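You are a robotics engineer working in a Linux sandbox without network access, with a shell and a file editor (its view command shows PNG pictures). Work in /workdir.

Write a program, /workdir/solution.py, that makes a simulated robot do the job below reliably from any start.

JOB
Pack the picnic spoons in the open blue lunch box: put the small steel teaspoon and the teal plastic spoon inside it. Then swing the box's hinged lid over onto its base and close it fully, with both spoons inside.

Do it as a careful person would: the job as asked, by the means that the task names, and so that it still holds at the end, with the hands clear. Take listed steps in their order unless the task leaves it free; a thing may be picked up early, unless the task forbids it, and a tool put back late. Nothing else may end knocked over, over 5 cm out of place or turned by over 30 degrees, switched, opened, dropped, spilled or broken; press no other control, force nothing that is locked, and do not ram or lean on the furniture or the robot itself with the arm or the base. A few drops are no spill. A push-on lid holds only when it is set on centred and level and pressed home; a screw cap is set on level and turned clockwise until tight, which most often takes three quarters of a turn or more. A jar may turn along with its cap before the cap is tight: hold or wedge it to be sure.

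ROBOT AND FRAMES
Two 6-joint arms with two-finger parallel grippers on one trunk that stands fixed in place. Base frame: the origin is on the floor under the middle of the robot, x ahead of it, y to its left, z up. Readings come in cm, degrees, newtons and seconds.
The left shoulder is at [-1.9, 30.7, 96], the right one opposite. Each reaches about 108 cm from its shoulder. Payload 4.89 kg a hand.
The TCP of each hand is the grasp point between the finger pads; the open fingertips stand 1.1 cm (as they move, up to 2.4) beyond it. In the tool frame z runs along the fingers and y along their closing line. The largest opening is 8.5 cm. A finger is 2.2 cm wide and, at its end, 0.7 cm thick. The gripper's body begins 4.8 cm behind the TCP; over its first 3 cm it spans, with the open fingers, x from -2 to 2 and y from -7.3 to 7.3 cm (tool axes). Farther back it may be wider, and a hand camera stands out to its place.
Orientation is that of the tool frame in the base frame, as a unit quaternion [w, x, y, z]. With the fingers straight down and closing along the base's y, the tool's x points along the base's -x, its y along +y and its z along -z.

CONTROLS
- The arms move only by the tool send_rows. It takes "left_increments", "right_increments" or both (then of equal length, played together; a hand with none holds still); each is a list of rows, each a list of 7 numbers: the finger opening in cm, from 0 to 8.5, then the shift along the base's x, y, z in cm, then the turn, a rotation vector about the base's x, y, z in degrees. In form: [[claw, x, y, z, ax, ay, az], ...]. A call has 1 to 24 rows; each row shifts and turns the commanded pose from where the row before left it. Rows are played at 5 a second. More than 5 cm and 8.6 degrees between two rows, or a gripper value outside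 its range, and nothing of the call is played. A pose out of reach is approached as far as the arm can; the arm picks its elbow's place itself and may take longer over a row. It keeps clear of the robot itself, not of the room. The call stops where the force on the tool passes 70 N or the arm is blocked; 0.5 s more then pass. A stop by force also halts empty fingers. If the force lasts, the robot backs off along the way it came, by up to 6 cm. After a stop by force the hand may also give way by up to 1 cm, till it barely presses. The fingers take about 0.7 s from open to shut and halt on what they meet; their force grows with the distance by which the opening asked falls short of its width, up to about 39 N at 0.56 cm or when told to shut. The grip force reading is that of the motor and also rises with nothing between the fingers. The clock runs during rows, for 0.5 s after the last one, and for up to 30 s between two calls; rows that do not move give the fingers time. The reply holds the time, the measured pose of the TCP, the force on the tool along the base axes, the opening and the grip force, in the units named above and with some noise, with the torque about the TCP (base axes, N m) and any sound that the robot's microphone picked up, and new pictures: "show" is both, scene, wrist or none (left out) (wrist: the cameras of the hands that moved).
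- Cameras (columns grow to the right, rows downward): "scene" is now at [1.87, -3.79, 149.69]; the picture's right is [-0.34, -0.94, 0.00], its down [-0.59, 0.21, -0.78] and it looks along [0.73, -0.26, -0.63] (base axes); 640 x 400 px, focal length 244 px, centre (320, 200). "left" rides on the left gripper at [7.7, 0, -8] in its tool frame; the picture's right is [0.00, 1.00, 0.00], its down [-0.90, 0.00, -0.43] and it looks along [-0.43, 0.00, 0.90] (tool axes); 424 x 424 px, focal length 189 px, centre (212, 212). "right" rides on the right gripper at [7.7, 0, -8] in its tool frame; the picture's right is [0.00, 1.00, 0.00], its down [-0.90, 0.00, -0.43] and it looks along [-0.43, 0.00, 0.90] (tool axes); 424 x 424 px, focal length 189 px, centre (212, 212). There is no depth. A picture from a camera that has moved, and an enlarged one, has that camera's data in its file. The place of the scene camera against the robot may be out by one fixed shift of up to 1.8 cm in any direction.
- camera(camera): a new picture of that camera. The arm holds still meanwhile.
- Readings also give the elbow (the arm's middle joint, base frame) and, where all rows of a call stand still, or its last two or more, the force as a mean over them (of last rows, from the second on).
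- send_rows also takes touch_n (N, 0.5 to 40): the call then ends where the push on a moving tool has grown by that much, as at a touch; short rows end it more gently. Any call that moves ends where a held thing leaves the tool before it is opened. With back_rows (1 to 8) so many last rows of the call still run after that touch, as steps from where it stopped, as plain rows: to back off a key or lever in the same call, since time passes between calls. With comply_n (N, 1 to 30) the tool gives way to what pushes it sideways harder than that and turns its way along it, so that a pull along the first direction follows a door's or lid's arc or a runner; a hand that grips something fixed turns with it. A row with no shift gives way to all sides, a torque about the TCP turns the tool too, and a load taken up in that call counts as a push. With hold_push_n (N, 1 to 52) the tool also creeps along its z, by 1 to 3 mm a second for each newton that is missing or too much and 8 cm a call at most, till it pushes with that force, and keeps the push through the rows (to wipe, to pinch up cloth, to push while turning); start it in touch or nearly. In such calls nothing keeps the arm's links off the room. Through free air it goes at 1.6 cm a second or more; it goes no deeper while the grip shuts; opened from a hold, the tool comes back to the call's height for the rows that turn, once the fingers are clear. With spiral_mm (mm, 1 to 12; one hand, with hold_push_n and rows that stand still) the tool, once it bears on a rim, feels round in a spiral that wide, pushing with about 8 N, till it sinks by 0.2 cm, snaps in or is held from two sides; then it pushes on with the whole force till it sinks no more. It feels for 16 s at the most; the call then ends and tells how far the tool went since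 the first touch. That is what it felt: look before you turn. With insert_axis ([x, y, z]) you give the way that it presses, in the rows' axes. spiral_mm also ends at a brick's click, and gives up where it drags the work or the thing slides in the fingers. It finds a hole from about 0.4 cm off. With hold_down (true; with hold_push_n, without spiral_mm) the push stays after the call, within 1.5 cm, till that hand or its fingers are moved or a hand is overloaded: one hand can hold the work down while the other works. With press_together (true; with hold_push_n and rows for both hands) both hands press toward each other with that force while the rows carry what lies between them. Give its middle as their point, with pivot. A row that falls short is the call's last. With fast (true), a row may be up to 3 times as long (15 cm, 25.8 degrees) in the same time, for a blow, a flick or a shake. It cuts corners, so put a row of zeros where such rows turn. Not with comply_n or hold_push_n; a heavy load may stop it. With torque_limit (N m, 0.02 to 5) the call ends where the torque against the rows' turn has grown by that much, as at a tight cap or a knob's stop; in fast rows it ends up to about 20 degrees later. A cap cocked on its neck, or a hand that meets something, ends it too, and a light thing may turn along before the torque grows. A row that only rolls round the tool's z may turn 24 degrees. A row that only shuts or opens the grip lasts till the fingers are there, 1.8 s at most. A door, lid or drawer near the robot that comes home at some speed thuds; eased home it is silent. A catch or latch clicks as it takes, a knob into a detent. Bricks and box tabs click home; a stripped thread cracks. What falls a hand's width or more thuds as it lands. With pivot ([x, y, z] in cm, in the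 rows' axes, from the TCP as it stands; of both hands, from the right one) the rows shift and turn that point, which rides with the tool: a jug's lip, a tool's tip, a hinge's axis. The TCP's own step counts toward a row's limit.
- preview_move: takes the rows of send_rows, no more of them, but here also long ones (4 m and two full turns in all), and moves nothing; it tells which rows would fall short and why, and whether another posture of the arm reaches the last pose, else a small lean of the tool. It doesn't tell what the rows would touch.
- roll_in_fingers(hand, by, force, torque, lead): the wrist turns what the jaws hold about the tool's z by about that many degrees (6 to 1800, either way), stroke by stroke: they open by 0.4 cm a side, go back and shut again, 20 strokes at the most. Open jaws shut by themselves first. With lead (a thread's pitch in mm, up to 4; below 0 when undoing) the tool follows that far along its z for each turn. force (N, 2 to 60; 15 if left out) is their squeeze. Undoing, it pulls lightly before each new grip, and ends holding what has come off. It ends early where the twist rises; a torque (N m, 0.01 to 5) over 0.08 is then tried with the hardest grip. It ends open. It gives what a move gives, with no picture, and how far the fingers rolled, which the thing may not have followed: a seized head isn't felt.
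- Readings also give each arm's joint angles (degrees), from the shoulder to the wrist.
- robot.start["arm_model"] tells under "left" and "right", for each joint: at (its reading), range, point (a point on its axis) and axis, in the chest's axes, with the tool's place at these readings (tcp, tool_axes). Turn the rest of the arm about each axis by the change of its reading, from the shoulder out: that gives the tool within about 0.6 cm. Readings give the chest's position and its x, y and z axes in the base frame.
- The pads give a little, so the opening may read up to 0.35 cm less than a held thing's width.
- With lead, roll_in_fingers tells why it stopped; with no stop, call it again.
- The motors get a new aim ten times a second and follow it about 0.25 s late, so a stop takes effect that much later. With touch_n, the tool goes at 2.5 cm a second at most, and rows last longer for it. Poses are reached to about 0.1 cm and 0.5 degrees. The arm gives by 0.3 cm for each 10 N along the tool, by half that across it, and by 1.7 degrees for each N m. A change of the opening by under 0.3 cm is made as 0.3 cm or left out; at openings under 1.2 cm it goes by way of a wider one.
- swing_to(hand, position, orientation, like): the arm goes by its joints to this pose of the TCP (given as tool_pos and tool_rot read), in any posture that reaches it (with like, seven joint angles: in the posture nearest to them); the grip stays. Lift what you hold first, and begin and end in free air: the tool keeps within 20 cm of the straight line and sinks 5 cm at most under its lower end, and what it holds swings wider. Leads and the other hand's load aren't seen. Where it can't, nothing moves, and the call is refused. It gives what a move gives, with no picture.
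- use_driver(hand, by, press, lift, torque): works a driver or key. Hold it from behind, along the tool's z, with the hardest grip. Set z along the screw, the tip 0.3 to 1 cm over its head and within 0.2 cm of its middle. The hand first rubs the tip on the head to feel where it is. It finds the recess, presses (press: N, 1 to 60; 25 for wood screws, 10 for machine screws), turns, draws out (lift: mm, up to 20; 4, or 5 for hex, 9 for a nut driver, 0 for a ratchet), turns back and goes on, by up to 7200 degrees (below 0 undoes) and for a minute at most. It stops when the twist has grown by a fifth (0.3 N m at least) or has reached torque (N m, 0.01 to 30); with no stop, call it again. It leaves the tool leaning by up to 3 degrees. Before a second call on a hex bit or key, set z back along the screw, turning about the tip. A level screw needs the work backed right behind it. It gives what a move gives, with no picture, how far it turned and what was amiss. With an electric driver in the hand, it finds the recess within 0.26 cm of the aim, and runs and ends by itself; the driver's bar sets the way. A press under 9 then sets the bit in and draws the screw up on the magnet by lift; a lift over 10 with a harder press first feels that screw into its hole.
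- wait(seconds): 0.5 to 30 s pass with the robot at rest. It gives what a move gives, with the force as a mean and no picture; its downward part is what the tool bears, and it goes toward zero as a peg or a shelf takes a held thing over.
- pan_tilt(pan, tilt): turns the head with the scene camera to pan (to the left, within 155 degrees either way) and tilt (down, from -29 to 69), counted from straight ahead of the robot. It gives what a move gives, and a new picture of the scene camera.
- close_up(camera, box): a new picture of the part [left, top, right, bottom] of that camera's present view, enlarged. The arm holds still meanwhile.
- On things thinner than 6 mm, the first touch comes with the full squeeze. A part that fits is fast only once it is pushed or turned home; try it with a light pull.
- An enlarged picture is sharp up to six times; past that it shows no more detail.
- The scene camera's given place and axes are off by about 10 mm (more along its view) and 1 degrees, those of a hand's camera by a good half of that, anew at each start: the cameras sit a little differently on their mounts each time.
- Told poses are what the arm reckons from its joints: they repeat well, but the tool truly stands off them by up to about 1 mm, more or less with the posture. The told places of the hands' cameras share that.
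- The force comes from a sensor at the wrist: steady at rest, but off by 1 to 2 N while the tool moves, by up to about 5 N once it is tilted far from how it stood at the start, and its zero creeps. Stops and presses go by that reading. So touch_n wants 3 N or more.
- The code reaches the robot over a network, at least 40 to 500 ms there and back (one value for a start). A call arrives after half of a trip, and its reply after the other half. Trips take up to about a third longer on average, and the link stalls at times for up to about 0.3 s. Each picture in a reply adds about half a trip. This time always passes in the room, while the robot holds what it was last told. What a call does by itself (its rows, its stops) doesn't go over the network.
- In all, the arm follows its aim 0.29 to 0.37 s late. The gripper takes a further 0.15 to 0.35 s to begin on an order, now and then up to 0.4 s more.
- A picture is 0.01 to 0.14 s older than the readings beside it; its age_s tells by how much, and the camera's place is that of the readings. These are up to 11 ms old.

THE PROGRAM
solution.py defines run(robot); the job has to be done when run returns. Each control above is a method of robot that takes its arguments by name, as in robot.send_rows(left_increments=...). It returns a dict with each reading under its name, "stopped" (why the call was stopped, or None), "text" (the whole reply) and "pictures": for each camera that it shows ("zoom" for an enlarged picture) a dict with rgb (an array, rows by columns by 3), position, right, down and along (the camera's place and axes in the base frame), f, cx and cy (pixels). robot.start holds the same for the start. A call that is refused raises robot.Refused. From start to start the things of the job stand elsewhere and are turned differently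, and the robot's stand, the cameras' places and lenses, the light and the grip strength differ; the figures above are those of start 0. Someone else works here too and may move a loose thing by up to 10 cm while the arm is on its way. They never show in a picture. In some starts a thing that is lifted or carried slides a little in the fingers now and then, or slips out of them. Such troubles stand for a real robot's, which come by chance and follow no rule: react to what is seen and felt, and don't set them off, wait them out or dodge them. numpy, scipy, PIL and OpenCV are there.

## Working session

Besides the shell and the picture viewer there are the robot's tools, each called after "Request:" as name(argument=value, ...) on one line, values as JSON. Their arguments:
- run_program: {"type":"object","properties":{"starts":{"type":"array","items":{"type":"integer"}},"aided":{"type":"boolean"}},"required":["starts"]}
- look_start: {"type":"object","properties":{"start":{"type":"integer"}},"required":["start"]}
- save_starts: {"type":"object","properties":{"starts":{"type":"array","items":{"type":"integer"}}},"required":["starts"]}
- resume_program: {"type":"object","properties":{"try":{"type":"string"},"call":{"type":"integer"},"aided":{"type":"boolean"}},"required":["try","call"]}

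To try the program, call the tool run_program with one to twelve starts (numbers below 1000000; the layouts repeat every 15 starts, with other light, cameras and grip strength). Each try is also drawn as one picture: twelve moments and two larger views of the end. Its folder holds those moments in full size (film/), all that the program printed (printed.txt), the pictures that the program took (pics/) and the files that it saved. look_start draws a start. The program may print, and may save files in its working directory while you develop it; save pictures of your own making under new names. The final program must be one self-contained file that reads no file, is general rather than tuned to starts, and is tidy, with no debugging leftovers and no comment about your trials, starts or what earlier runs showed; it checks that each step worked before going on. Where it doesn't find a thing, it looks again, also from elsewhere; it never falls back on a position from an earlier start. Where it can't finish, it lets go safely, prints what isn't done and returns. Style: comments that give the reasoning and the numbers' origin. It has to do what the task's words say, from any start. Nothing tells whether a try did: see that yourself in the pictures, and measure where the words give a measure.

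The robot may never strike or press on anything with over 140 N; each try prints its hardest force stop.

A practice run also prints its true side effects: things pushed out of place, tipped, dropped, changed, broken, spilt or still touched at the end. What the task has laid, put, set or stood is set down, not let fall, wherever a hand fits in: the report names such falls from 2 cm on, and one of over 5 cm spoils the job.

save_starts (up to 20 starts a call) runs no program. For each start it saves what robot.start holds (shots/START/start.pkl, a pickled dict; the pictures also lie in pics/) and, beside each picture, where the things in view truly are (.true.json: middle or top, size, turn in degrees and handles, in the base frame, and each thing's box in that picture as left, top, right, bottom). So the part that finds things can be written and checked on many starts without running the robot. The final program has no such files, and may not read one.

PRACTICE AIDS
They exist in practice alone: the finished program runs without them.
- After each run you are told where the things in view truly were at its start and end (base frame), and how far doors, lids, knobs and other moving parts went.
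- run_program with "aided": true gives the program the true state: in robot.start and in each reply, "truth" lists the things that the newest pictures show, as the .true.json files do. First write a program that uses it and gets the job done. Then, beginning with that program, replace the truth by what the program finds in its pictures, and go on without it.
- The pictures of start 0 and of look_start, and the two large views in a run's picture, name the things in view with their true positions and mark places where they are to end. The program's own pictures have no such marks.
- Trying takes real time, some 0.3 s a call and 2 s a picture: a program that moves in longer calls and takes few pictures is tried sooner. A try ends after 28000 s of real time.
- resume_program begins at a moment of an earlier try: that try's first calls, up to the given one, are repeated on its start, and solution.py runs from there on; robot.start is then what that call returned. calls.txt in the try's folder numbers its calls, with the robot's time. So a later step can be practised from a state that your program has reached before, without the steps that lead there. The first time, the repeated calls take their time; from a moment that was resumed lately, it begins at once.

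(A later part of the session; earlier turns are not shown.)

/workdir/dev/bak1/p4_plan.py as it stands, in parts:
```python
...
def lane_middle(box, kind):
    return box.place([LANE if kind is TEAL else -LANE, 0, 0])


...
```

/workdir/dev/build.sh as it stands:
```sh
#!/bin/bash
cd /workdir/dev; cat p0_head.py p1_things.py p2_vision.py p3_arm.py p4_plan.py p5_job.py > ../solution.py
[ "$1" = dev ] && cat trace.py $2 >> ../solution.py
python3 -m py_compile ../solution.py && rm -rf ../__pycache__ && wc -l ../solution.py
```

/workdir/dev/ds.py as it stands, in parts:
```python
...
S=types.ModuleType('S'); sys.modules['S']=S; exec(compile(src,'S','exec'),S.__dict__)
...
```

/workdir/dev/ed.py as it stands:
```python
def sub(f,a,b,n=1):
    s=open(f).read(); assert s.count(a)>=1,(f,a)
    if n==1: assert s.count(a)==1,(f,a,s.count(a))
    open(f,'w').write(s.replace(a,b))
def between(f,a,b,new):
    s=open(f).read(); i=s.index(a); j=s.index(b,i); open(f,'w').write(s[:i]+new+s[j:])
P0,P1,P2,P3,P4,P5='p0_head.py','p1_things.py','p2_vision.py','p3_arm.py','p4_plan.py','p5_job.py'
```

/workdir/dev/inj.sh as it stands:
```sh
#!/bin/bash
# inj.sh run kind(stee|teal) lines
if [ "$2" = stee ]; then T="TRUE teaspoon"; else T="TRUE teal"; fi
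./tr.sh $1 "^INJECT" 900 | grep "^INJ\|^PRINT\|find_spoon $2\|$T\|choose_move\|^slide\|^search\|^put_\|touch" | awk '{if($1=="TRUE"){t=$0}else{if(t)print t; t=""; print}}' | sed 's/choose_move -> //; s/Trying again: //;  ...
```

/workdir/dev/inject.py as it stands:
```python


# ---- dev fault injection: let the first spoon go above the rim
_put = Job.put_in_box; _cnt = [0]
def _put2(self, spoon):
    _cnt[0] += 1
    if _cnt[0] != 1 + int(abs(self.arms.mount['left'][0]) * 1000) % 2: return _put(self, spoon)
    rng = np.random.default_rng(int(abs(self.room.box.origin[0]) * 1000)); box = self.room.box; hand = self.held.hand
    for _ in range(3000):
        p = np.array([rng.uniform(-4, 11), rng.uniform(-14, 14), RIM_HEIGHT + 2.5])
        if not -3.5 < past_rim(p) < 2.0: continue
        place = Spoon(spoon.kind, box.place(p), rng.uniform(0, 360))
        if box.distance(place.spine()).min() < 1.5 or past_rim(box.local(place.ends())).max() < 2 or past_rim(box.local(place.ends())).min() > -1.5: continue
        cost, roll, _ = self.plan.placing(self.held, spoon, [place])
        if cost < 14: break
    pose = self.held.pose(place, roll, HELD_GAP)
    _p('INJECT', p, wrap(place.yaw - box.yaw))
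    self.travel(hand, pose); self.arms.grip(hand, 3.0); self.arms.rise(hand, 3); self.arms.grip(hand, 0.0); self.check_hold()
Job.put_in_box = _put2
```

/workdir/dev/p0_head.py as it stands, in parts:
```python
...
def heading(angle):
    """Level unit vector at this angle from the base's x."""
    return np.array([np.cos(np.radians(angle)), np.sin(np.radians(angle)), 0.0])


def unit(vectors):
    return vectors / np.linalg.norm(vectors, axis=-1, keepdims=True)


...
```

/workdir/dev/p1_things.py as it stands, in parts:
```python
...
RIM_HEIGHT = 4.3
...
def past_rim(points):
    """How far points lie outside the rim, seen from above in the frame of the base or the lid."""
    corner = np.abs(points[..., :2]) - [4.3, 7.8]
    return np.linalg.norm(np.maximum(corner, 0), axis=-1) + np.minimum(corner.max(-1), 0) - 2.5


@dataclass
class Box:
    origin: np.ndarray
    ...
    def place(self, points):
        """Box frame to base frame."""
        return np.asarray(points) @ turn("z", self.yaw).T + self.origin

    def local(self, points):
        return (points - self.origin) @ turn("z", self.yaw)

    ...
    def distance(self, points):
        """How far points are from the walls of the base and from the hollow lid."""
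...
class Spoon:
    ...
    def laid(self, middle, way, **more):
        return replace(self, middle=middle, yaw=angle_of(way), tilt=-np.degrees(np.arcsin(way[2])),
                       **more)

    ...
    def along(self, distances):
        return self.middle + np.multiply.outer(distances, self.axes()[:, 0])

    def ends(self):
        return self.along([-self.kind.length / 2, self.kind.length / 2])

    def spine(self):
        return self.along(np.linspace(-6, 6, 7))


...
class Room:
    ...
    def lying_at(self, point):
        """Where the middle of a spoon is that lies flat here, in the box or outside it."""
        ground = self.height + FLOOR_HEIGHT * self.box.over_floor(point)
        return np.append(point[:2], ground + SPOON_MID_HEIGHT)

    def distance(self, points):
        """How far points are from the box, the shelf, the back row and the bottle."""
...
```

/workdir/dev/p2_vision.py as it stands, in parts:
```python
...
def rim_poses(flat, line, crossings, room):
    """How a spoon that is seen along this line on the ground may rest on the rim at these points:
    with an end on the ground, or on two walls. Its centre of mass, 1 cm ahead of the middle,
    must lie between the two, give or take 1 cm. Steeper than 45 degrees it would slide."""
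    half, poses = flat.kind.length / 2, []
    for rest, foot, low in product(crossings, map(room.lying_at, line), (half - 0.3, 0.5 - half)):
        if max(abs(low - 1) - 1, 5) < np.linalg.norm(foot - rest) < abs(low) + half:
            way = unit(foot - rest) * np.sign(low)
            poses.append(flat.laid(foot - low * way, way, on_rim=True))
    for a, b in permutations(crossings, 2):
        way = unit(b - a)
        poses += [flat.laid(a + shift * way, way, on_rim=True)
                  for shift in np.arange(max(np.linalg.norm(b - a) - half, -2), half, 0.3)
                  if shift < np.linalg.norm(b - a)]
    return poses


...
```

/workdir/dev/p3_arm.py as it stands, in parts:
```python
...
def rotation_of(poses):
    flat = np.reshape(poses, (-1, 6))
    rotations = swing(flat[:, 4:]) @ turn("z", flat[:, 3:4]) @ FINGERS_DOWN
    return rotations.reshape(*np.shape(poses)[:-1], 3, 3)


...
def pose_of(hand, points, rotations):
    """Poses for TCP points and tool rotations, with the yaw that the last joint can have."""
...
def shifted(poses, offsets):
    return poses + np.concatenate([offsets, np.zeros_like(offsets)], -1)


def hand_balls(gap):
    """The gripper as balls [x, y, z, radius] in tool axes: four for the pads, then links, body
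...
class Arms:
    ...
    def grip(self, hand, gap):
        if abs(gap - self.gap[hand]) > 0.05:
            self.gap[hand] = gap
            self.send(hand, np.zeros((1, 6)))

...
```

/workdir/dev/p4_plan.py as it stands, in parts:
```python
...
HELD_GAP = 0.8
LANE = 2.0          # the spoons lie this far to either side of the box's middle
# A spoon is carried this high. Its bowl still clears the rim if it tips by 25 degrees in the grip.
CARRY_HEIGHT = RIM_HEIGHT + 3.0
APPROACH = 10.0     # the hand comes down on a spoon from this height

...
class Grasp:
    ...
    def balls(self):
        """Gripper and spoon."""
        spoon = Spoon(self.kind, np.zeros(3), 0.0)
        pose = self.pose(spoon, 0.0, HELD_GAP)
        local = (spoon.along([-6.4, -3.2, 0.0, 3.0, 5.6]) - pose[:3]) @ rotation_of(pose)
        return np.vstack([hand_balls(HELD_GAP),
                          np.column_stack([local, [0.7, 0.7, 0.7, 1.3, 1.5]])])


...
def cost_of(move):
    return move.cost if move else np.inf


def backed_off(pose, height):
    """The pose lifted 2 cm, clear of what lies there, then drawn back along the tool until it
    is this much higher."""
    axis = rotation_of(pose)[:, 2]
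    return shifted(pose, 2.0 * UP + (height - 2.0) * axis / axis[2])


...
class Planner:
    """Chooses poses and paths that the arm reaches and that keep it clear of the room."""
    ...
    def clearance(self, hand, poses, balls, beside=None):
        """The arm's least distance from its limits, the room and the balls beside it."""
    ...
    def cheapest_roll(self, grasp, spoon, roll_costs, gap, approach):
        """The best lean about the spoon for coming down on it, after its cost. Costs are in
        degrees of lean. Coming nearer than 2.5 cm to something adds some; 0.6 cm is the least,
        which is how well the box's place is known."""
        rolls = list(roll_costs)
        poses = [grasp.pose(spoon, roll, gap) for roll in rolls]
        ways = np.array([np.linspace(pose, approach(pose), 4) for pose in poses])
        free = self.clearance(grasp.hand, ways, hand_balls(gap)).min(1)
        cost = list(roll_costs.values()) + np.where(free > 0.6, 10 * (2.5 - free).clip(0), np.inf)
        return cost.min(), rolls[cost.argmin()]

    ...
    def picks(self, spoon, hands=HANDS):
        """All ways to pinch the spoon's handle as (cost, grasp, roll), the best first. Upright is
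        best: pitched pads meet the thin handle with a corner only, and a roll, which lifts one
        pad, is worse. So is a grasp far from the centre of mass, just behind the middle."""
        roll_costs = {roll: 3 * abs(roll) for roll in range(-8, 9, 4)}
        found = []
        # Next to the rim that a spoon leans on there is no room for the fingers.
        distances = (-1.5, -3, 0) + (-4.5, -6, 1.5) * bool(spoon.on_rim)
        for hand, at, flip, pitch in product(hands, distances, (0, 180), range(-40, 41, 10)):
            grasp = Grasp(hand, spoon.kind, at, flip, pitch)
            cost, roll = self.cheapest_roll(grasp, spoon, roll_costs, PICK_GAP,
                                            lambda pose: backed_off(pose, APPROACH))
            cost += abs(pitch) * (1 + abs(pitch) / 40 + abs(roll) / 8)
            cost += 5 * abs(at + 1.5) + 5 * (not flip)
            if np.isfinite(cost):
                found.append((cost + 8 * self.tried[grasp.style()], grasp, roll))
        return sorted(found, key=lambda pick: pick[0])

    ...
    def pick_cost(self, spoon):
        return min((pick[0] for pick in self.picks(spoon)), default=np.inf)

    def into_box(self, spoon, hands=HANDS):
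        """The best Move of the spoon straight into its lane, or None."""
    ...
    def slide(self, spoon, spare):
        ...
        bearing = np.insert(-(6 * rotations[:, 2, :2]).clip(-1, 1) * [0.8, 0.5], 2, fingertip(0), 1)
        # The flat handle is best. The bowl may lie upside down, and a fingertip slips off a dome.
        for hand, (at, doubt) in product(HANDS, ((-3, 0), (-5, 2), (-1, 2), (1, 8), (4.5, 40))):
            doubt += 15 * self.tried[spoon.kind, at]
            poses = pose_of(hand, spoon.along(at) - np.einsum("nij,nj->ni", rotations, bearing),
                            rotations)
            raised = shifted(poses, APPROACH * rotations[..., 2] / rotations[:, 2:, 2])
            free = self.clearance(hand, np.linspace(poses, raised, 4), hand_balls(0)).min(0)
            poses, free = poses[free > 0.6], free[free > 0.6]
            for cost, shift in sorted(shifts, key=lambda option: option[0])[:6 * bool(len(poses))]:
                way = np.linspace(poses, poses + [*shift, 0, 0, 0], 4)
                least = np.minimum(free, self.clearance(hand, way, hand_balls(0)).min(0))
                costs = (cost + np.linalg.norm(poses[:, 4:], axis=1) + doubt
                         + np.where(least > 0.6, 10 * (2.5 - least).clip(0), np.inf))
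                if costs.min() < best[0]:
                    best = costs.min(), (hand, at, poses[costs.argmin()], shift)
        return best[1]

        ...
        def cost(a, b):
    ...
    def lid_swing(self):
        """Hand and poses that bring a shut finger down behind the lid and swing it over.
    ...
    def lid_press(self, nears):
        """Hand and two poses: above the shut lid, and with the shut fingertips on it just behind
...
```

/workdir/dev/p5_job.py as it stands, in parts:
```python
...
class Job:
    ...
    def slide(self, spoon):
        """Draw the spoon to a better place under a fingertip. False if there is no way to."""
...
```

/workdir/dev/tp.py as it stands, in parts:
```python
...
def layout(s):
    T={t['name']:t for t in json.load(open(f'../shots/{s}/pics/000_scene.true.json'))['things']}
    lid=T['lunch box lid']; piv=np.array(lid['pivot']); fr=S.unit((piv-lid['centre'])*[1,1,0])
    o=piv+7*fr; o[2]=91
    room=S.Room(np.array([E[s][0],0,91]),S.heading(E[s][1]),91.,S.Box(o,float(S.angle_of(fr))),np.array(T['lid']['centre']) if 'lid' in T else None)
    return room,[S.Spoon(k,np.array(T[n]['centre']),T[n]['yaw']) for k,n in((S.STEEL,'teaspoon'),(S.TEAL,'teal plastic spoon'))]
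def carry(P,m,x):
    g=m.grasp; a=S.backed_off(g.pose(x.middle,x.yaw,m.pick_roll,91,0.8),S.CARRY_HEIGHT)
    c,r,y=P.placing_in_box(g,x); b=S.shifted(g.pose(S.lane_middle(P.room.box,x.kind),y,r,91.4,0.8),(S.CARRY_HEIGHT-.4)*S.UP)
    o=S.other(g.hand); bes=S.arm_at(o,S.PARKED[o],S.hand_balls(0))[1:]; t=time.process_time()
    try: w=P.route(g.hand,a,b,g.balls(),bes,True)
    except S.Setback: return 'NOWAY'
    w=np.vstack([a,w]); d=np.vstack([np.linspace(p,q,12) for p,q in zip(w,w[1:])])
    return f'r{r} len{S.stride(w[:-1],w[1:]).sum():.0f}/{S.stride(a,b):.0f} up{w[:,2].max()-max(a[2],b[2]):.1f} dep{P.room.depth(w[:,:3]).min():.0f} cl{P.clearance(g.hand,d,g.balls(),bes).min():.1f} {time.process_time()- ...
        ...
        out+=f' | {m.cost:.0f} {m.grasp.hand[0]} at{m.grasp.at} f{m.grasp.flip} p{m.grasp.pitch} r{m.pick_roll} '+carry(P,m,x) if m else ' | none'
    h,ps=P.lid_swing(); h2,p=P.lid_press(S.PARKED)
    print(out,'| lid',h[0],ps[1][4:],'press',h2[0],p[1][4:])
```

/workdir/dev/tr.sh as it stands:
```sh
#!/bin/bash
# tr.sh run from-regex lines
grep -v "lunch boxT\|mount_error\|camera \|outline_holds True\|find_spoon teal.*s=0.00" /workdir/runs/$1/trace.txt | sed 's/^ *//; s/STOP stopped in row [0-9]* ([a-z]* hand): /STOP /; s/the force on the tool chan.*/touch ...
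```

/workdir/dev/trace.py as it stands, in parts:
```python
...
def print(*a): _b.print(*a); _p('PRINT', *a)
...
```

```bash
cd /workdir/dev; cat > e.py <<'EOF'
from ed import *
sub(P2,"(half - 0.3, 0.5 - half)","(half - 0.5, 0.5 - half)")
EOF
python3 e.py; ./inj.sh 017_start2 stee 16 | grep -v "^#"; cat > t19.py <<'EOF'
from tp import *
room,sp=layout(2); P=S.Planner(room); print(room.bottle)
room.bottle=np.array([81,-41.4,112.])
x=S.Spoon(S.STEEL,np.array([82.3,-36.6,91.7]),145.)
print(P.pick_cost(x), room.box.local(x.ends()))
print(P.slide(x,lambda p:np.full(len(p),9.)))
EOF
python3 t19.py; python3 - <<'EOF'
from PIL import Image
import glob
f=sorted(glob.glob('/workdir/runs/017_start2/pics/*.png')); im=[Image.open(x) for x in (f[-2],f[-3])]
o=Image.new('RGB',(848,424)); [o.paste(x,(424*i,0)) for i,x in enumerate(im)]; o.save('/workdir/v/a.png')
EOF
```

```text
INJECT [4.9 1.2 6.8] 51.570546921356396
TRUE teaspoon [82.3, -36.6, 91.7] 145.0 18
PRINT the steel teaspoon slipped out of the fingers.
see stee[ 75.5 -32.6  91.7] -32 s=0.27
move 14 left at-1.5 f180 p0 r0,0 teal[64.7  1.8 91.7] -180 s=1.00  0 h=90.99
put_down t 102.1
move 13 right at-1.5 f180 p0 r0,0.0
put_in_box t 140.2
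see stee[ 81.4 -36.   91.7] 145 s=0.60
see stee[ 82.2 -36.4  91.7] 144 s=0.87
slide t 165.6
PRINT no hand can take the steel teaspoon where it lies.
None
inf [[12. 13.  1.]
 [ 9. -1.  1.]]
None
```

View /workdir/v/a.png

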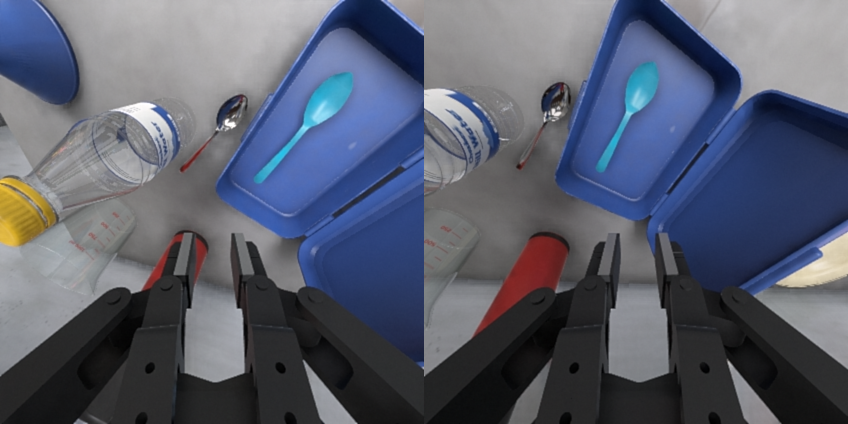

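```bash
cd /workdir/dev; cat >> t19.py <<'EOF'
for d in (8,12,16):
  for a in (room.box.yaw-90,room.box.yaw-75,150,165):
    sh=d*S.heading(a); sw=np.linspace(x.spine(),x.spine()+sh,7); ob=room.distance(sw).min(1)
    print(d,round(a%360),ob.min().round(1),ob[0].round(1),P.pick_cost(S.replace(x,middle=x.middle+sh)))
leans = [(0, 0)] + [size * S.heading(angle)[:2] for size in (10, 20, 30, 40) for angle in range(0, 360, 30)]
turns = np.array([[0, 0, 0, yaw, *lean] for lean in leans for yaw in range(0, 360, 45)]); R=S.rotation_of(turns)
for at in (-5,-3,-1,1,4.5):
    po=S.pose_of('right',x.along(at)-2.4*R[:,:,2],R); ra=S.shifted(po,10*R[...,2]/R[:,2:,2]); f=P.clearance('right',np.linspace(po,ra,4),S.hand_balls(0)).min(0); print(at,f.max().round(1),po[f.argmax()])
EOF
python3 t19.py
```

```text
None
inf [[12. 13.  1.]
 [ 9. -1.  1.]]
None
8 157 0.5 1.5 42.55990101172267
8 172 -0.9 1.5 25.435203066506844
8 150 1.1 1.5 inf
8 165 -0.3 1.5 37.5442482793507
12 157 0.6 1.5 42.24502483487973
12 172 -0.9 1.5 7.004559519735487
12 150 1.1 1.5 inf
12 165 -0.3 1.5 18.072411429266563
16 157 0.5 1.5 42.19331992476625
16 172 -0.9 1.5 0.0
16 150 1.1 1.5 inf
16 165 -0.3 1.5 13.54180719251977
-5 0.1 [ 86. -38.  94. -90.  20. -35.]
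-3 0.3 [ 84. -37.  94. -90.  15. -26.]
-1 0.5 [ 82. -36.  94. -90.  35. -20.]
1 1.2 [ 80. -35.  94. -90.  26. -15.]
4.5 2.0 [ 77. -34.  94.  90.  40.   0.]
```

```bash
cd /workdir/dev; cat > e.py <<'EOF'
from ed import *
between(P4,"            shift = distance * heading(angle)\n            sweep","                cost = self.pick_cost(replace",'''            shift = distance * heading(self.room.box.yaw + angle)
            sweep = np.linspace(spoon.spine(), spoon.spine() + shift, 7)
            free = self.room.distance(sweep).min(1)
            if (free.min() > min(free[0], 0.7) - 0.3 and spare(sweep[-1]).min() > 3
                    and spare(sweep[4]).min() > 1):
''')
EOF
python3 e.py; python3 t19.py | sed -n 4p; grep -n "def bare_counter" -A16 p5_job.py | head -5; ./build.sh dev inject.py
```

```text
('right', 1, array([ 81., -36.,  94., -90.,  -0., -20.]), array([-7.,  3.,  0.]))
219:    def bare_counter(self, spoon):
220-        """Spots on the counter between the spoon and the box, and a function that tells how much
221-        bare counter there is around points, were the spoon away. It is bare where two thirds of
222-        the views so far show grey; blue has no vote, as the lid may be in the way."""
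223-        cell = 0.5
1745 ../solution.py
```

Request:
run_program(starts=[2,3,7,8,13,14], aided=true)

```text
start 2: the program ran to its end; ended at 302 s after 139 calls; force stops 0; side effects: none; picture: runs/018_start2/film.png
truly, at the start (base frame, cm): teaspoon middle [58.4, 6.5, 91.7], turned -42.0 degrees; lunch box top [80.9, -24.5, 91.4], turned -23.0 degrees; teal plastic spoon middle [64.2, 28.6, 91.7], turned -168.0 degrees; lunch box lid middle [85.3, -14.2, 102.0], turned to 105.0 degrees (shut 0.0, open 105.0)
truly, at the end (base frame, cm): lunch box lid middle [80.8, -24.7, 97.7], turned to -0.0 degrees (shut 0.0, open 105.0); lid middle [81.0, -41.4, 112.0], turned -178.0 degrees; water bottle middle [81.0, -41.4, 101.6], turned -178.0 degrees
truly, parts that move: lunch box lid turns from 0 (shut) to 105 (open) degrees: 105 at the start, -0 to 105 on the way, -0 at the end; top dish cupboard drawer slides from 0 (shut) to 475 (open) mm: 0 at the start, 0 to 0 on the way, 0 at the end; left dish cupboard cupboard door turns from 0 (shut) to 94 (open) degrees: 0 at the start, 0 to 0 on the way, 0 at the end; second dish cupboard drawer slides from 0 (shut) to 475 (open) mm: 0 at the start, 0 to 0 on the way, 0 at the end
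Trying again: the fingers missed the steel teaspoon.
Trying again: the teal spoon slipped out of the fingers.
Done: both spoons are in the lunch box and its lid is latched.

start 3: the program ran to its end; ended at 253 s after 124 calls; force stops 0; side effects: none; picture: runs/018_start3/film.png
truly, at the start (base frame, cm): teaspoon middle [72.7, 8.2, 91.7], turned 64.0 degrees; teal plastic spoon middle [81.9, 22.9, 91.7], turned -140.0 degrees; lunch box lid middle [66.2, -21.5, 102.0], turned to 105.0 degrees (shut 0.0, open 105.0)
truly, at the end (base frame, cm): lunch box lid middle [77.2, -19.0, 97.7], turned to -0.0 degrees (shut 0.0, open 105.0)
truly, parts that move: lunch box lid turns from 0 (shut) to 105 (open) degrees: 105 at the start, 0 to 105 on the way, -0 at the end; top dish cupboard drawer slides from 0 (shut) to 475 (open) mm: 0 at the start, 0 to 0 on the way, 0 at the end; left dish cupboard cupboard door turns from 0 (shut) to 94 (open) degrees: 0 at the start, 0 to 0 on the way, 0 at the end; second dish cupboard drawer slides from 0 (shut) to 475 (open) mm: 0 at the start, 0 to 0 on the way, 0 at the end
Trying again: the steel teaspoon slipped out of the fingers.
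Trying again: no hand can take the steel teaspoon where it lies.
Trying again: no hand can take the steel teaspoon where it lies.
Trying again: no hand can take the steel teaspoon where it lies.
Done: both spoons are in the lunch box and its lid is latched.

start 7: the program ran to its end; ended at 196 s after 101 calls; force stops 0; side effects: lunch box was pushed out of place; picture: runs/018_start7/film.png
truly, at the start (base frame, cm): teaspoon middle [81.8, 1.3, 91.7], turned 166.0 degrees; teal plastic spoon middle [72.5, 22.3, 91.7], turned 107.0 degrees; lunch box lid middle [61.3, -14.0, 102.0], turned to 105.0 degrees (shut 0.0, open 105.0)
truly, at the end (base frame, cm): lunch box lid middle [67.2, -25.2, 97.7], turned to -0.0 degrees (shut 0.0, open 105.0); lunch box middle [67.0, -25.0, 93.1], turned 46.0 degrees
truly, parts that move: lunch box lid turns from 0 (shut) to 105 (open) degrees: 105 at the start, 0 to 105 on the way, -0 at the end; top dish cupboard drawer slides from 0 (shut) to 475 (open) mm: 0 at the start, 0 to 0 on the way, 0 at the end; left dish cupboard cupboard door turns from 0 (shut) to 94 (open) degrees: 0 at the start, 0 to 0 on the way, 0 at the end; second dish cupboard drawer slides from 0 (shut) to 475 (open) mm: 0 at the start, 0 to 0 on the way, 0 at the end
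Trying again: the teal spoon slipped out of the fingers.
Done: both spoons are in the lunch box and its lid is latched.

start 8: the program ran to its end; ended at 154 s after 80 calls; force stops 0; side effects: teal plastic spoon was let fall 4 cm into its place; picture: runs/018_start8/film.png
truly, at the start (base frame, cm): teaspoon middle [70.2, 3.4, 91.7], turned -56.0 degrees; lunch box top [64.9, -26.1, 91.4], turned 142.0 degrees; teal plastic spoon middle [66.5, 14.1, 91.7], turned -180.0 degrees; lunch box lid middle [58.0, -34.9, 102.0], turned to 105.0 degrees (shut 0.0, open 105.0); lid middle [79.4, -47.6, 112.0], turned 179.0 degrees; lunch box middle [64.9, -26.1, 93.1], turned 142.0 degrees
truly, at the end (base frame, cm): teaspoon middle [63.9, -27.2, 92.1], turned -38.0 degrees; lunch box top [64.9, -26.1, 91.4], turned 142.0 degrees; teal plastic spoon middle [70.1, -33.1, 94.2], turned 79.0 degrees; lunch box lid middle [58.0, -34.9, 102.0], turned to 105.0 degrees (shut 0.0, open 105.0); lid middle [79.4, -47.6, 112.0], turned 179.0 degrees; lunch box middle [64.9, -26.1, 93.1], turned 142.0 degrees; water bottle middle [79.4, -47.6, 101.6], turned 179.0 degrees
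truly, parts that move: lunch box lid turns from 0 (shut) to 105 (open) degrees: 105 at the start, 105 to 105 on the way, 105 at the end; top dish cupboard drawer slides from 0 (shut) to 475 (open) mm: 0 at the start, 0 to 0 on the way, 0 at the end; left dish cupboard cupboard door turns from 0 (shut) to 94 (open) degrees: 0 at the start, 0 to 0 on the way, 0 at the end; second dish cupboard drawer slides from 0 (shut) to 475 (open) mm: 0 at the start, 0 to 0 on the way, 0 at the end
Trying again: the teal spoon slipped out of the fingers.
Trying again: no hand can take the teal spoon where it lies.
Trying again: no hand can take the teal spoon where it lies.
Trying again: no hand can take the teal spoon where it lies.
Trying again: no hand can take the teal spoon where it lies.
Trying again: no hand can take the teal spoon where it lies.
Trying again: no hand can take the teal spoon where it lies.
Trying again: no hand can take the teal spoon where it lies.
Stopped: the teal spoon could not be got into the box.
Not done: the teal spoon is not in the box; the lid is not shut.

start 13: the program ran to its end; ended at 224 s after 112 calls; force stops 0; side effects: none; picture: runs/018_start13/film.png
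truly, at the start (base frame, cm): teaspoon middle [58.9, 14.5, 91.7], turned -93.0 degrees; lunch box top [79.1, -9.7, 91.4], turned -137.0 degrees; teal plastic spoon middle [65.8, 30.6, 91.7], turned -80.0 degrees; lunch box lid middle [86.7, -17.8, 102.0], turned to 105.0 degrees (shut 0.0, open 105.0); lid middle [82.4, -32.3, 112.0], turned 179.0 degrees
truly, at the end (base frame, cm): lunch box lid middle [78.9, -9.5, 97.7], turned to -0.0 degrees (shut 0.0, open 105.0); lid middle [82.4, -32.3, 112.0], turned 179.0 degrees
truly, parts that move: lunch box lid turns from 0 (shut) to 105 (open) degrees: 105 at the start, -0 to 105 on the way, -0 at the end; left dish cupboard cupboard door turns from 0 (shut) to 94 (open) degrees: 0 at the start, 0 to 0 on the way, 0 at the end; top dish cupboard drawer slides from 0 (shut) to 475 (open) mm: 0 at the start, 0 to 0 on the way, 0 at the end; second dish cupboard drawer slides from 0 (shut) to 475 (open) mm: 0 at the start, 0 to 0 on the way, 0 at the end
Trying again: the steel teaspoon slipped out of the fingers.
Trying again: the fingers missed the teal spoon.
Done: both spoons are in the lunch box and its lid is latched.

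start 14: the program ran to its end; ended at 252 s after 118 calls; force stops 0; side effects: none; picture: runs/018_start14/film.png
truly, at the start (base frame, cm): teaspoon middle [70.3, 2.6, 91.7], turned -16.0 degrees; lunch box top [66.0, -15.4, 91.4], turned -65.0 degrees; teal plastic spoon middle [74.3, 15.5, 91.7], turned -150.0 degrees; lunch box lid middle [76.1, -10.6, 102.0], turned to 105.0 degrees (shut 0.0, open 105.0); lunch box middle [66.0, -15.4, 93.1], turned -65.0 degrees; lid middle [79.4, -55.9, 112.0], turned 177.0 degrees
truly, at the end (base frame, cm): lunch box lid middle [65.9, -15.5, 97.7], turned to -0.0 degrees (shut 0.0, open 105.0); lid middle [79.4, -55.9, 112.0], turned 177.0 degrees
truly, parts that move: lunch box lid turns from 0 (shut) to 105 (open) degrees: 105 at the start, -0 to 105 on the way, -0 at the end; top dish cupboard drawer slides from 0 (shut) to 475 (open) mm: 0 at the start, 0 to 0 on the way, 0 at the end; second dish cupboard drawer slides from 0 (shut) to 475 (open) mm: 0 at the start, 0 to 0 on the way, 0 at the end; left dish cupboard cupboard door turns from 0 (shut) to 94 (open) degrees: 0 at the start, 0 to 0 on the way, 0 at the end
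Trying again: the fingers missed the steel teaspoon.
Trying again: the teal spoon slipped out of the fingers.
Done: both spoons are in the lunch box and its lid is latched.
```

```bash
cd /workdir/dev; ./tr.sh 018_start7 "^INJECT" 300 | grep -v "find_spoon stee" | cut -c1-90 | head -90
```

```text
INJECT [-1.2  8.9  6.8] 116.27227375250794
#46 t83.8 l n13 [73.87, -11.84, 99.81] Fz -0.1 gap 0.84  
TRUE teal [74.3, -10.2, 98.1] 89.0 11
#47 t85.3 l n1 [73.87, -11.79, 99.77] Fz -0.2 gap 3.0  
TRUE teal [78.6, -2.8, 91.7] 106.0 177
TRUE lunch box [71.3, -19.0, 93.1] 64.0 0
#48 t86.5 l n2 [73.85, -11.81, 102.85] Fz -0.6 gap 3.0  
#49 t87.8 l n1 [73.87, -11.8, 102.73] Fz -0.5 gap 0.0  
PRINT Trying again: the teal spoon slipped out of the fingers.
#50 t90.7 l n8 [65.71, -21.12, 110.17] Fz 0.2 gap 0.0  
find_box box[ 71.3 -19.1  91.1] -26.0 lid 106 0.99
take_stock -> None  1 h=90.92
pack t 90.7
#52 t97.7 l n18 [45.06, 31.94, 125.97] Fz 0.7 gap 0.0  
#53 t103.3 r n24 [69.36, -9.11, 115.9] Fz -0.3 gap 2.21  
find_spoon teal[78.5 -3.  91.6] 106 s=0.95
#55 t110.1 r n24 [77.32, -8.97, 108.44] Fz 0.1 gap 2.21  
#56 t112.7 r n9 [80.32, -8.86, 105.68] Fz 0.6 gap 2.21  
find_spoon teal[78.7 -3.2 91.6] 106 s=0.98
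choose_move -> move 22 right at-1.5 f180 p0 r0,0.0 None  1 h=90.92
pick t 112.7
#58 t115.5 r n1 [80.32, -8.85, 105.68] Fz 0.3 gap 3.19  
#59 t116.6 r n2 [79.1, -4.65, 103.3] Fz -0.1 gap 3.19  
#60 t118.2 r n4 [79.12, -4.66, 95.32] Fz 0.4 gap 3.19  
#61 t120.5 r n10 [79.09, -4.57, 93.31] Fz 1.5 gap 3.19 STOP touch
#62 t121.5 r n1 [79.09, -4.59, 93.5] Fz 0.4 gap 3.19  
#63 t122.8 r n1 [79.09, -4.59, 93.5] Fz 0.4 gap 0.89  
#64 t125.2 r n8 [79.1, -4.59, 100.75] Fz -0.6 gap 0.84  
TRUE teal [78.6, -3.0, 99.0] 107.0 174
put_in_box t 125.2
#65 t127.7 r n9 [72.16, -21.29, 100.77] Fz 0.5 gap 0.89  
TRUE teaspoon [65.7, -23.8, 92.1] -135.0 13
TRUE teal [73.2, -20.3, 97.4] 58.0 150
TRUE lunch box lid [59.1, -17.4, 102.0] 105.0 None
TRUE lunch box [67.1, -25.2, 93.2] 46.0 0
#66 t128.9 r n2 [72.21, -21.27, 98.56] Fz 2.0 gap 0.89  
TRUE teal [73.3, -20.0, 96.1] 60.0 169
TRUE lunch box [67.1, -25.2, 93.1] 46.0 0
outline_holds False
view_box t 128.9
#68 t132.7 r n10 [64.41, -21.19, 124.98] Fz -0.7 gap 0.89  
TRUE teal [65.2, -19.8, 122.5] 62.0 168
find_box box[ 67.2 -25.3  91.1] -44.1 lid 106 0.95
#70 t136.8 r n12 [67.3, -27.58, 100.87] Fz 0.5 gap 0.89  
TRUE teal [68.9, -26.8, 98.4] 42.0 168
#71 t137.9 r n2 [67.33, -27.54, 98.55] Fz 0.6 gap 0.89  
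TRUE teal [68.9, -26.8, 96.1] 42.0 168
set_down t 137.9
#74 t142.6 r n19 [67.35, -27.58, 93.98] Fz 1.0 gap 0.89 STOP touch
TRUE teaspoon [65.7, -23.7, 92.1] -135.0 13
TRUE teal [68.8, -26.7, 92.2] 45.0 172
TRUE lunch box lid [59.1, -17.3, 102.0] 105.0 None
TRUE lunch box [67.1, -25.1, 93.2] 46.0 0
#75 t143.6 r n1 [67.37, -27.54, 94.34] Fz 0.5 gap 0.89  
TRUE teal [68.8, -26.7, 92.5] 45.0 172
#76 t144.9 r n1 [67.37, -27.54, 94.34] Fz 0.3 gap 2.23  
TRUE teal [68.6, -26.5, 92.1] 43.0 177
TRUE lunch box [67.1, -25.1, 93.1] 46.0 0
#77 t147.3 r n8 [67.3, -27.57, 101.6] Fz -0.1 gap 2.23  
#78 t148.7 r n3 [63.37, -29.32, 110.2] Fz -0.1 gap 2.23  
find_box box[ 67.  -25.2  91.2] -43.9 lid 106 0.99
find_spoon teal[ 68.4 -26.9  92. ] 44 s=1.00
take_stock -> None  2 h=90.92
#80 t152.3 r n1 [63.35, -29.29, 110.21] Fz -0.2 gap 0.0  
swing_lid t 152.3
#81 t158.6 r n24 [54.85, -21.36, 115.37] Fz 0.1 gap 0.0  
#82 t163.0 r n18 [55.28, -13.81, 111.33] Fz 0.5 gap 0.0  
#85 t168.9 r n24 [64.86, -23.1, 108.67] Fz 0.0 gap 0.0  
TRUE teal [68.7, -26.5, 92.1] 43.0 177
TRUE lunch box lid [67.2, -25.2, 98.0] 2.6 None
#86 t169.9 r n1 [65.37, -23.54, 108.41] Fz -0.3 gap 0.0  
#87 t171.2 r n3 [65.28, -23.54, 113.31] Fz -0.2 gap 0.0  
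view_box t 171.2
#88 t172.6 r n3 [63.7, -22.27, 122.84] Fz -0.9 gap 0.0  
find_box box[ 67.  -25.   91.2] -44.5 lid 1 0.96
#90 t174.6 r n5 [70.33, -28.22, 107.13] Fz 0.1 gap 0.0  
#93 t180.1 r n24 [70.35, -28.25, 101.35] Fz 2.3 gap 0.0 STOP touch
TRUE lunch box lid [67.2, -25.2, 98.0] 2.4 None
#94 t181.5 r n3 [70.34, -28.26, 101.26] Fz 6.0 gap 0.0  
TRUE lunch box lid [67.3, -25.2, 98.0] 2.1 None
#95 t182.8 r n3 [70.39, -28.28, 101.17] Fz 9.8 gap 0.0  
TRUE lunch box lid [67.3, -25.3, 97.9] 1.7 None
#96 t184.2 r n3 [70.42, -28.33, 100.9] Fz 10.8 gap 0.0  click
TRUE lunch box lid [67.3, -25.3, 97.8] 0.5 None
#97 t185.5 r n3 [70.42, -28.29, 100.8] Fz 12.6 gap 0.0  
TRUE teal [68.6, -26.5, 92.1] 43.0 177
TRUE lunch box lid [67.3, -25.3, 97.7] 0.0 None
#98 t187.1 r n4 [70.33, -28.26, 102.13] Fz -0.5 gap 0.0  
TRUE teaspoon [65.6, -23.6, 92.1] -135.0 13
TRUE lunch box lid [67.2, -25.2, 97.7] -0.0 None
```

```bash
cd /workdir/dev; for r in 2:teal 3:stee 8:teal 13:stee 14:teal; do echo == $r; ./inj.sh 018_start${r%:*} ${r#*:} 60 | grep -v "^#\|^put_\|Done" | head -17; done
```

```text
== 2:teal
INJECT [ 7.6 -6.3  6.8] 9.897895619872799
TRUE teal [69.8, -30.1, 91.7] -62.0 0
PRINT the teal spoon slipped out of the fingers.
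see teal[ 69.7 -30.3  91.6] -63 s=0.84
move 18 right at-1.5 f0 p0 r0,0.0
see teal[ 69.9 -30.6  91.6] -61 s=0.51
see teal[ 69.8 -30.1  91.6] -62 s=0.94
slide t 189.8
TRUE teal [68.7, -33.4, 91.7] -68.0 0
see teal[ 68.8 -33.4  91.6] -67 s=0.93
see teal[ 68.8 -33.4  91.6] -67 s=0.93
move 34 right at0.0 f0 p0 r0,0.0
TRUE teal [68.7, -33.4, 98.9] -68.0 1
TRUE teal [80.0, -26.2, 96.6] -24.0 13
TRUE teal [80.0, -26.3, 92.1] -24.0 6
see teal[ 80.3 -26.3  92. ] -23 s=0.97
TRUE teal [80.1, -26.3, 92.1] -24.0 6
== 3:stee
INJECT [ 1.8 10.5  6.8] -157.09664898631468
TRUE teaspoon [77.7, -10.6, 94.2] -165.0 25
PRINT the steel teaspoon slipped out of the fingers.
see stee[ 77.7 -10.7  94.1] -162 s=0.84 tilt 19
move 16 left at-1.5 f180 p0 r0,0 teal[72.2  2.8 91.7] -90 s=1.00  0 h=90.98
move 15 right at-1.5 f180 p0 r0,0.0
see stee[ 77.5 -10.6  94.1] -164 s=0.89 tilt 19
see stee[ 77.7 -10.6  94.2] -163 s=0.94 tilt 19
PRINT no hand can take the steel teaspoon where it lies.
see stee[ 77.6 -10.6  94.1] -164 s=0.92 tilt 19
see stee[ 77.7 -10.5  94.2] -163 s=0.94 tilt 19
PRINT no hand can take the steel teaspoon where it lies.
see stee[ 77.4 -10.7  94.1] -164 s=0.91 tilt 19
see stee[ 77.7 -10.6  94.1] -163 s=0.95 tilt 19
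PRINT no hand can take the steel teaspoon where it lies.
see stee[ 77.6 -10.7  94.1] -164 s=0.93 tilt 19
see stee[ 77.8 -10.4  94.2] -163 s=0.94 tilt 19
== 8:teal
INJECT [-1.1 -8.3  6.8] 30.370473072051936
TRUE teal [70.1, -33.1, 94.2] 79.0 23
PRINT the teal spoon slipped out of the fingers.
see teal[ 70.3 -33.2  94.3] 79 s=0.86 tilt 20
see teal[ 70.1 -33.2  94.3] 79 s=0.92 tilt 20
PRINT no hand can take the teal spoon where it lies.
see teal[ 70.3 -33.1  94.3] 79 s=0.86 tilt 20
see teal[ 70.2 -33.1  94.3] 79 s=0.94 tilt 20
PRINT no hand can take the teal spoon where it lies.
see teal[ 70.3 -33.2  94.3] 79 s=0.86 tilt 20
see teal[ 70.2 -33.2  94.3] 79 s=0.92 tilt 20
PRINT no hand can take the teal spoon where it lies.
see teal[ 70.2 -33.2  94.3] 79 s=0.85 tilt 20
see teal[ 70.2 -33.2  94.3] 79 s=0.93 tilt 20
PRINT no hand can take the teal spoon where it lies.
see teal[ 70.3 -33.2  94.3] 79 s=0.86 tilt 20
see teal[ 70.2 -33.1  94.3] 79 s=0.93 tilt 20
== 13:stee
INJECT [  4.3 -12.    6.8] 141.5197070395809
TRUE teaspoon [84.0, -0.8, 94.9] -159.0 31
PRINT the steel teaspoon slipped out of the fingers.
see stee[83.9 -0.8 95.2] -156 s=0.97 tilt 28
move 13 left at-1.5 f180 p0 r0,0 teal[61.4  1.8 91.7] -90 s=1.00  0 h=90.99
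PRINT the fingers missed the teal spoon.
see stee[83.8 -0.9 95.2] -156 s=0.97 tilt 28
see stee[83.9 -0.9 95.3] -155 s=0.93 tilt 29
move 34 right at-4.5 f180 p0 r0,0.0
TRUE teaspoon [84.1, -0.9, 102.2] -156.0 31
TRUE teaspoon [80.2, -11.1, 97.2] -138.0 7
TRUE teaspoon [80.3, -11.1, 92.1] -138.0 5
see stee[ 80.3 -11.2  92.1] -134 s=1.00
move 25 right at-1.5 f180 p-10 r0,0.0
see stee[ 80.4 -11.4  92.1] -137 s=0.96
TRUE teaspoon [80.3, -11.2, 92.1] -138.0 5
== 14:teal
INJECT [4.8 3.9 6.8] 8.146864342086957
TRUE teal [60.3, -22.4, 94.4] -145.0 29
PRINT the teal spoon slipped out of the fingers.
see teal[ 61.2 -21.6  95.2] -145 s=0.53 tilt 29
slide t 93.6
move 13 right at-1.5 f180 p0 r0,0.0
see teal[ 60.5 -22.3  94.9] -144 s=1.00 tilt 29
see teal[ 60.4 -22.4  94.7] -143 s=0.98 tilt 28
move 36 right at-6.0 f180 p0 r0,0.0
TRUE teal [60.3, -22.4, 101.7] -144.0 29
TRUE teal [64.4, -16.4, 97.1] -66.0 12
TRUE teal [64.0, -16.4, 92.1] -65.0 0
see teal[ 64.1 -16.6  92. ] -66 s=0.98
TRUE teal [64.0, -16.5, 92.1] -65.0 0
TRUE teal [64.1, -16.4, 92.1] -65.0 0
```

```bash
cd /workdir/dev; cat > holds2.py <<'EOF'
import re,glob,numpy as np,sys
num=r'-?\d+\.?\d*'
out=[];n=0
for d in sorted(glob.glob('/workdir/runs/0*')):
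    try: L=open(d+'/trace.txt').read().split('\n')
    except: continue
    mv='';hold=None
    for l in L:
        if 'choose_move' in l: mv=' '.join(l.split()[4:9])
        m=re.match(r'\s+#(\d+) t(\S+) ([lr]) n(\d+) \[(.*?)\] Fz \S+ gap (\S+)(.*)',l)
        if m:
            t=float(m[2]); p=np.array(eval(m[5])); g=float(m[6])
            if hold is None and 0.4<g<1.3 and p[2]<95: hold=dict(t0=t,h=m[3],ev=[],mv=mv,z0=p[2]); n+=1
            elif hold and m[3]==hold['h'] and not 0.3<g<1.5:
                hold['end']='SLIP' if g<0.3 else 'ok'; hold['t1']=t; out.append((d[-14:].split('/')[-1],hold)); hold=None
        m=re.match(r'\s+TRUE (teaspoon|teal plastic spoon) \[(.*?)\] (\S+) (\S+)',l)
        if m and hold:
            c=np.array(eval(m[2]))
            if np.linalg.norm(c-p)<7 and p[2]>97.5: hold['ev'].append((round(t-hold['t0'],1),m[1][:4],round(c[2]-p[2]-(91.7-hold['z0']),1),int(m[4])))
print(n,'holds',sum(h['end']=='SLIP' for _,h in out),'slips')
for d,h in out:
    if h['ev'] and min(e[2] for e in h['ev'])<-0.45: print(d,h['mv'],h['end'],h['ev'][0][1],[(e[0],float(e[2]),e[3]) for e in h['ev']][:4])
EOF
python3 holds2.py
```

```text
159 holds 26 slips
009_start1 left at-1.5 f180 p0 r0,12 ok teas [(1.9, -0.0, 0), (5.7, 0.0, 11), (5.7, 0.0, 12), (8.1, 0.1, 12)]
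009_start6 left at-1.5 f180 p10 r0,-12 ok teal [(2.0, -0.0, 5), (5.6, 0.6, 17), (11.4, -0.7, 25), (16.4, 0.0, 7)]
011_start13 right at-1.5 f180 p0 r0,0.0 ok teal [(2.1, -0.8, 8), (4.7, -0.6, 12), (9.7, -0.6, 13), (14.7, -0.6, 14)]
015_start0 right at-1.5 f0 p0 r0,0.0 SLIP teal [(2.5, -1.9, 145)]
018_start7 right at-1.5 f180 p0 r0,0.0 ok teal [(2.4, 0.0, 174), (4.9, -1.6, 150), (6.1, -0.7, 169), (9.9, -0.7, 168)]
```

```bash
cd /workdir/dev; cat > e.py <<'EOF'
from ed import *
sub(P4,'''def backed_off(pose, height):''','''def crowding(free):
    """What it costs, in degrees of lean, to come this near to something. The box's place is known
    to 0.6 cm. Nearer than that the hand may graze it, though its balls are a little too fat: that
    is a last resort."""
    return np.where(free > -0.3, 10 * (2.5 - free).clip(0) + 60 * (free < 0.6), np.inf)


def backed_off(pose, height):''')
sub(P4,'''after its cost. Costs are in
        degrees of lean. Coming nearer than 2.5 cm to something adds some; 0.6 cm is the least,
        which is how well the box's place is known."""''','''after its cost."""''')
sub(P4,"list(roll_costs.values()) + np.where(free > 0.6, 10 * (2.5 - free).clip(0), np.inf)","list(roll_costs.values()) + crowding(free)")
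sub(P4,'''                costs = (cost + np.linalg.norm(poses[:, 4:], axis=1) + doubt
                         + np.where(least > 0.6, 10 * (2.5 - least).clip(0), np.inf))
''','''                costs = cost + doubt + np.linalg.norm(poses[:, 4:], axis=1) + crowding(least)
''')
sub(P4,"poses, free = poses[free > 0.6], free[free > 0.6]","poses, free = poses[free > 0], free[free > 0]")
sub(P4,"(-4.5, -6, 1.5) * bool(spoon.on_rim)","(-4.5, -5.8, -6.8, 1.5) * spoon.on_rim")
between(P4,'''        """Gripper and spoon."""''','@dataclass\nclass Move','''        """Gripper and spoon. A spoon can tip in the grip, and would then drag the light box along
        by its rim; so its ends are also counted where they hang by 20 degrees."""
        spoon = Spoon(self.kind, np.zeros(3), 0.0)
        pose = self.pose(spoon, 0.0, HELD_GAP)
        along = np.array([-6.4, -3.2, 0.0, 3.0, 5.6, -6.4, 5.6])
        points = spoon.along(along)
        points[5:, 2] -= np.abs(along[5:] - self.at) * np.sin(np.radians(20))
        local = (points - pose[:3]) @ rotation_of(pose)
        return np.vstack([hand_balls(HELD_GAP),
                          np.column_stack([local, [0.7, 0.7, 0.7, 1.3, 1.5, 0.7, 1.5]])])


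''')
sub(P4,'''# A spoon is carried this high. Its bowl still clears the rim if it tips by 25 degrees in the grip.
CARRY_HEIGHT = RIM_HEIGHT + 3.0
''','''CARRY_HEIGHT = RIM_HEIGHT + 3.0
''')
sub('tp.py',"g.pose(x.middle,x.yaw,m.pick_roll,91,0.8)","g.pose(x,m.pick_roll,0.8)")
sub('tp.py',"g.pose(S.lane_middle(P.room.box,x.kind),y,r,91.4,0.8)","g.pose(y,r,0.8)")
sub('tp.py',"    h,ps=P.lid_swing(); h2,p=P.lid_press(S.PARKED)\n    print(out,'| lid',h[0],ps[1][4:],'press',h2[0],p[1][4:])","    print(out)")
EOF
python3 e.py; python3 tp.py; cat > t20.py <<'EOF'
from tp import *
from multiprocessing import Pool
BOT={0:(82.7,-44.5),2:(81,-41.4),3:(96.2,-41.5),6:(81.8,-44),8:(79.4,-47.6),11:(88.2,-35.7),13:(82.4,-32.3),14:(79.4,-55.9)}
def one(s):
    room,sp=layout(s)
    if s in BOT: room.bottle=np.array([*BOT[s],112.])
    P=S.Planner(room); rng=np.random.default_rng(s); out=[]; b=room.box
    while len(out)<8:
        rest=np.array([rng.uniform(-3,8),rng.uniform(-11,11),4.6])
        if abs(S.past_rim(rest))>0.05: continue
        h=S.heading(rng.uniform(0,360)); foot=room.lying_at(b.place(rest+rng.uniform(5,10)*h)); pr=S.past_rim(b.local(foot))
        if abs(pr)<2 or b.local(foot)[0]<-5: continue
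        way=S.unit(foot-b.place(rest)); x=sp[0].laid(foot-6.5*way,way,on_rim=True)
        if S.past_rim(b.local(x.ends()))[0]*pr>0: continue
        m=P.into_box(x); out.append(round(S.cost_of(m)) if m else -1)
    return s,out
with Pool(2) as p:
    for x in p.map(one,range(15)): print(x)
EOF
python3 t20.py
```

```text
0: | 12 r at-1.5 f180 p0 r0 r12 len26/25 up2.3 dep13 cl1.8 0.7s | 15 r at-1.5 f180 p0 r0 r-8 len51/50 up2.6 dep7 cl1.3 0.6s
1: | 11 l at-1.5 f180 p0 r0 r-12 len30/29 up2.0 dep9 cl1.6 0.6s | 10 l at-1.5 f180 p0 r0 r12 len37/35 up1.6 dep10 cl1.3 0.7s
2: | 11 r at-1.5 f180 p0 r0 r-12 len44/38 up3.6 dep5 cl1.1 0.6s | 43 r at-1.5 f180 p-20 r0 r-12 len67/58 up7.0 dep11 cl1.6 0.7s
3: | 12 r at-1.5 f180 p0 r0 r-12 len31/29 up2.0 dep7 cl1.6 0.6s | 27 l at-1.5 f180 p10 r0 r-12 len47/44 up2.6 dep9 cl1.5 0.6s
4: | none | 76 l at-1.5 f0 p-30 r0 r-12 len51/37 up1.4 dep-8 cl1.0 0.6s
5: | 23 r at-1.5 f180 p10 r0 r-12 len36/27 up2.6 dep12 cl1.8 0.6s | 43 r at-1.5 f180 p-20 r0 r-12 len52/47 up2.3 dep11 cl1.6 0.6s
6: | 11 r at-1.5 f180 p0 r0 r12 len34/32 up2.6 dep5 cl2.0 0.6s | 23 l at-1.5 f180 p10 r0 r-12 len68/56 up5.7 dep17 cl2.6 0.6s
7: | 24 r at-1.5 f180 p-10 r0 r12 len28/26 up2.0 dep9 cl1.6 0.6s | 17 l at-1.5 f180 p0 r0 r12 len46/43 up2.0 dep11 cl1.4 0.6s
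8: | 11 r at-1.5 f180 p0 r0 r12 len37/32 up1.9 dep9 cl2.1 0.6s | 11 r at-1.5 f180 p0 r0 r12 len44/41 up1.7 dep14 cl1.0 0.7s
9: | 53 r at-1.5 f180 p0 r8 r-12 len65/22 up24.3 dep7 cl0.8 1.0s | 15 l at-1.5 f180 p0 r0 r-8 len42/31 up2.1 dep19 cl0.8 0.7s
10: | 36 l at0 f180 p-10 r0 r12 len58/23 up4.6 dep5 cl0.4 1.0s | 22 r at-1.5 f180 p10 r0 r12 len52/39 up7.0 dep1 cl1.3 0.7s
11: | 25 l at-1.5 f180 p0 r0 r-20 len46/44 up1.3 dep15 cl1.3 0.6s | 48 r at0 f180 p-20 r0 r12 len52/50 up1.6 dep8 cl1.2 0.6s
12: | 79 l at-3 f0 p-30 r0 r12 len57/45 up7.0 dep1 cl2.2 0.6s | 29 r at-1.5 f180 p-10 r0 r-8 len35/26 up6.0 dep4 cl0.9 0.6s
13: | 12 l at-1.5 f180 p0 r0 r-12 len38/35 up2.6 dep2 cl2.0 0.7s | 34 l at-1.5 f180 p10 r0 r0 len69/57 up3.6 dep8 cl1.3 0.5s
14: | 40 r at-3 f0 p-10 r0 r12 len48/17 up6.3 dep-3 cl1.7 0.6s | 12 l at-1.5 f180 p0 r0 r12 len43/36 up2.3 dep7 cl1.2 0.7s
(0, [39, 47, 57, 42, 39, 36, 35, 57])
(1, [27, 54, 34, 41, 35, 31, 48, 104])
(2, [76, 39, 76, 55, 33, 59, 77, 101])
(3, [44, 86, 46, 110, 94, 34, 76, 44])
(4, [138, -1, 185, -1, 41, 77, -1, 48])
(5, [83, 28, 28, 45, 37, 57, 94, 145])
(6, [97, 26, 42, 28, 37, 40, 51, 41])
(7, [33, 68, 53, 52, 40, 84, 71, 41])
(8, [27, 41, 62, 28, 51, 33, 52, 36])
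(9, [50, 178, 50, 32, 163, 42, 31, 38])
(10, [27, 39, 43, 57, 37, 33, 38, 28])
(11, [75, 41, 31, 22, 46, 30, 37, 39])
(12, [29, -1, 145, 28, 33, 118, 39, -1])
(13, [28, 31, 56, 220, 28, 255, 208, 29])
(14, [103, 30, 50, 36, 46, 56, 23, 41])
```

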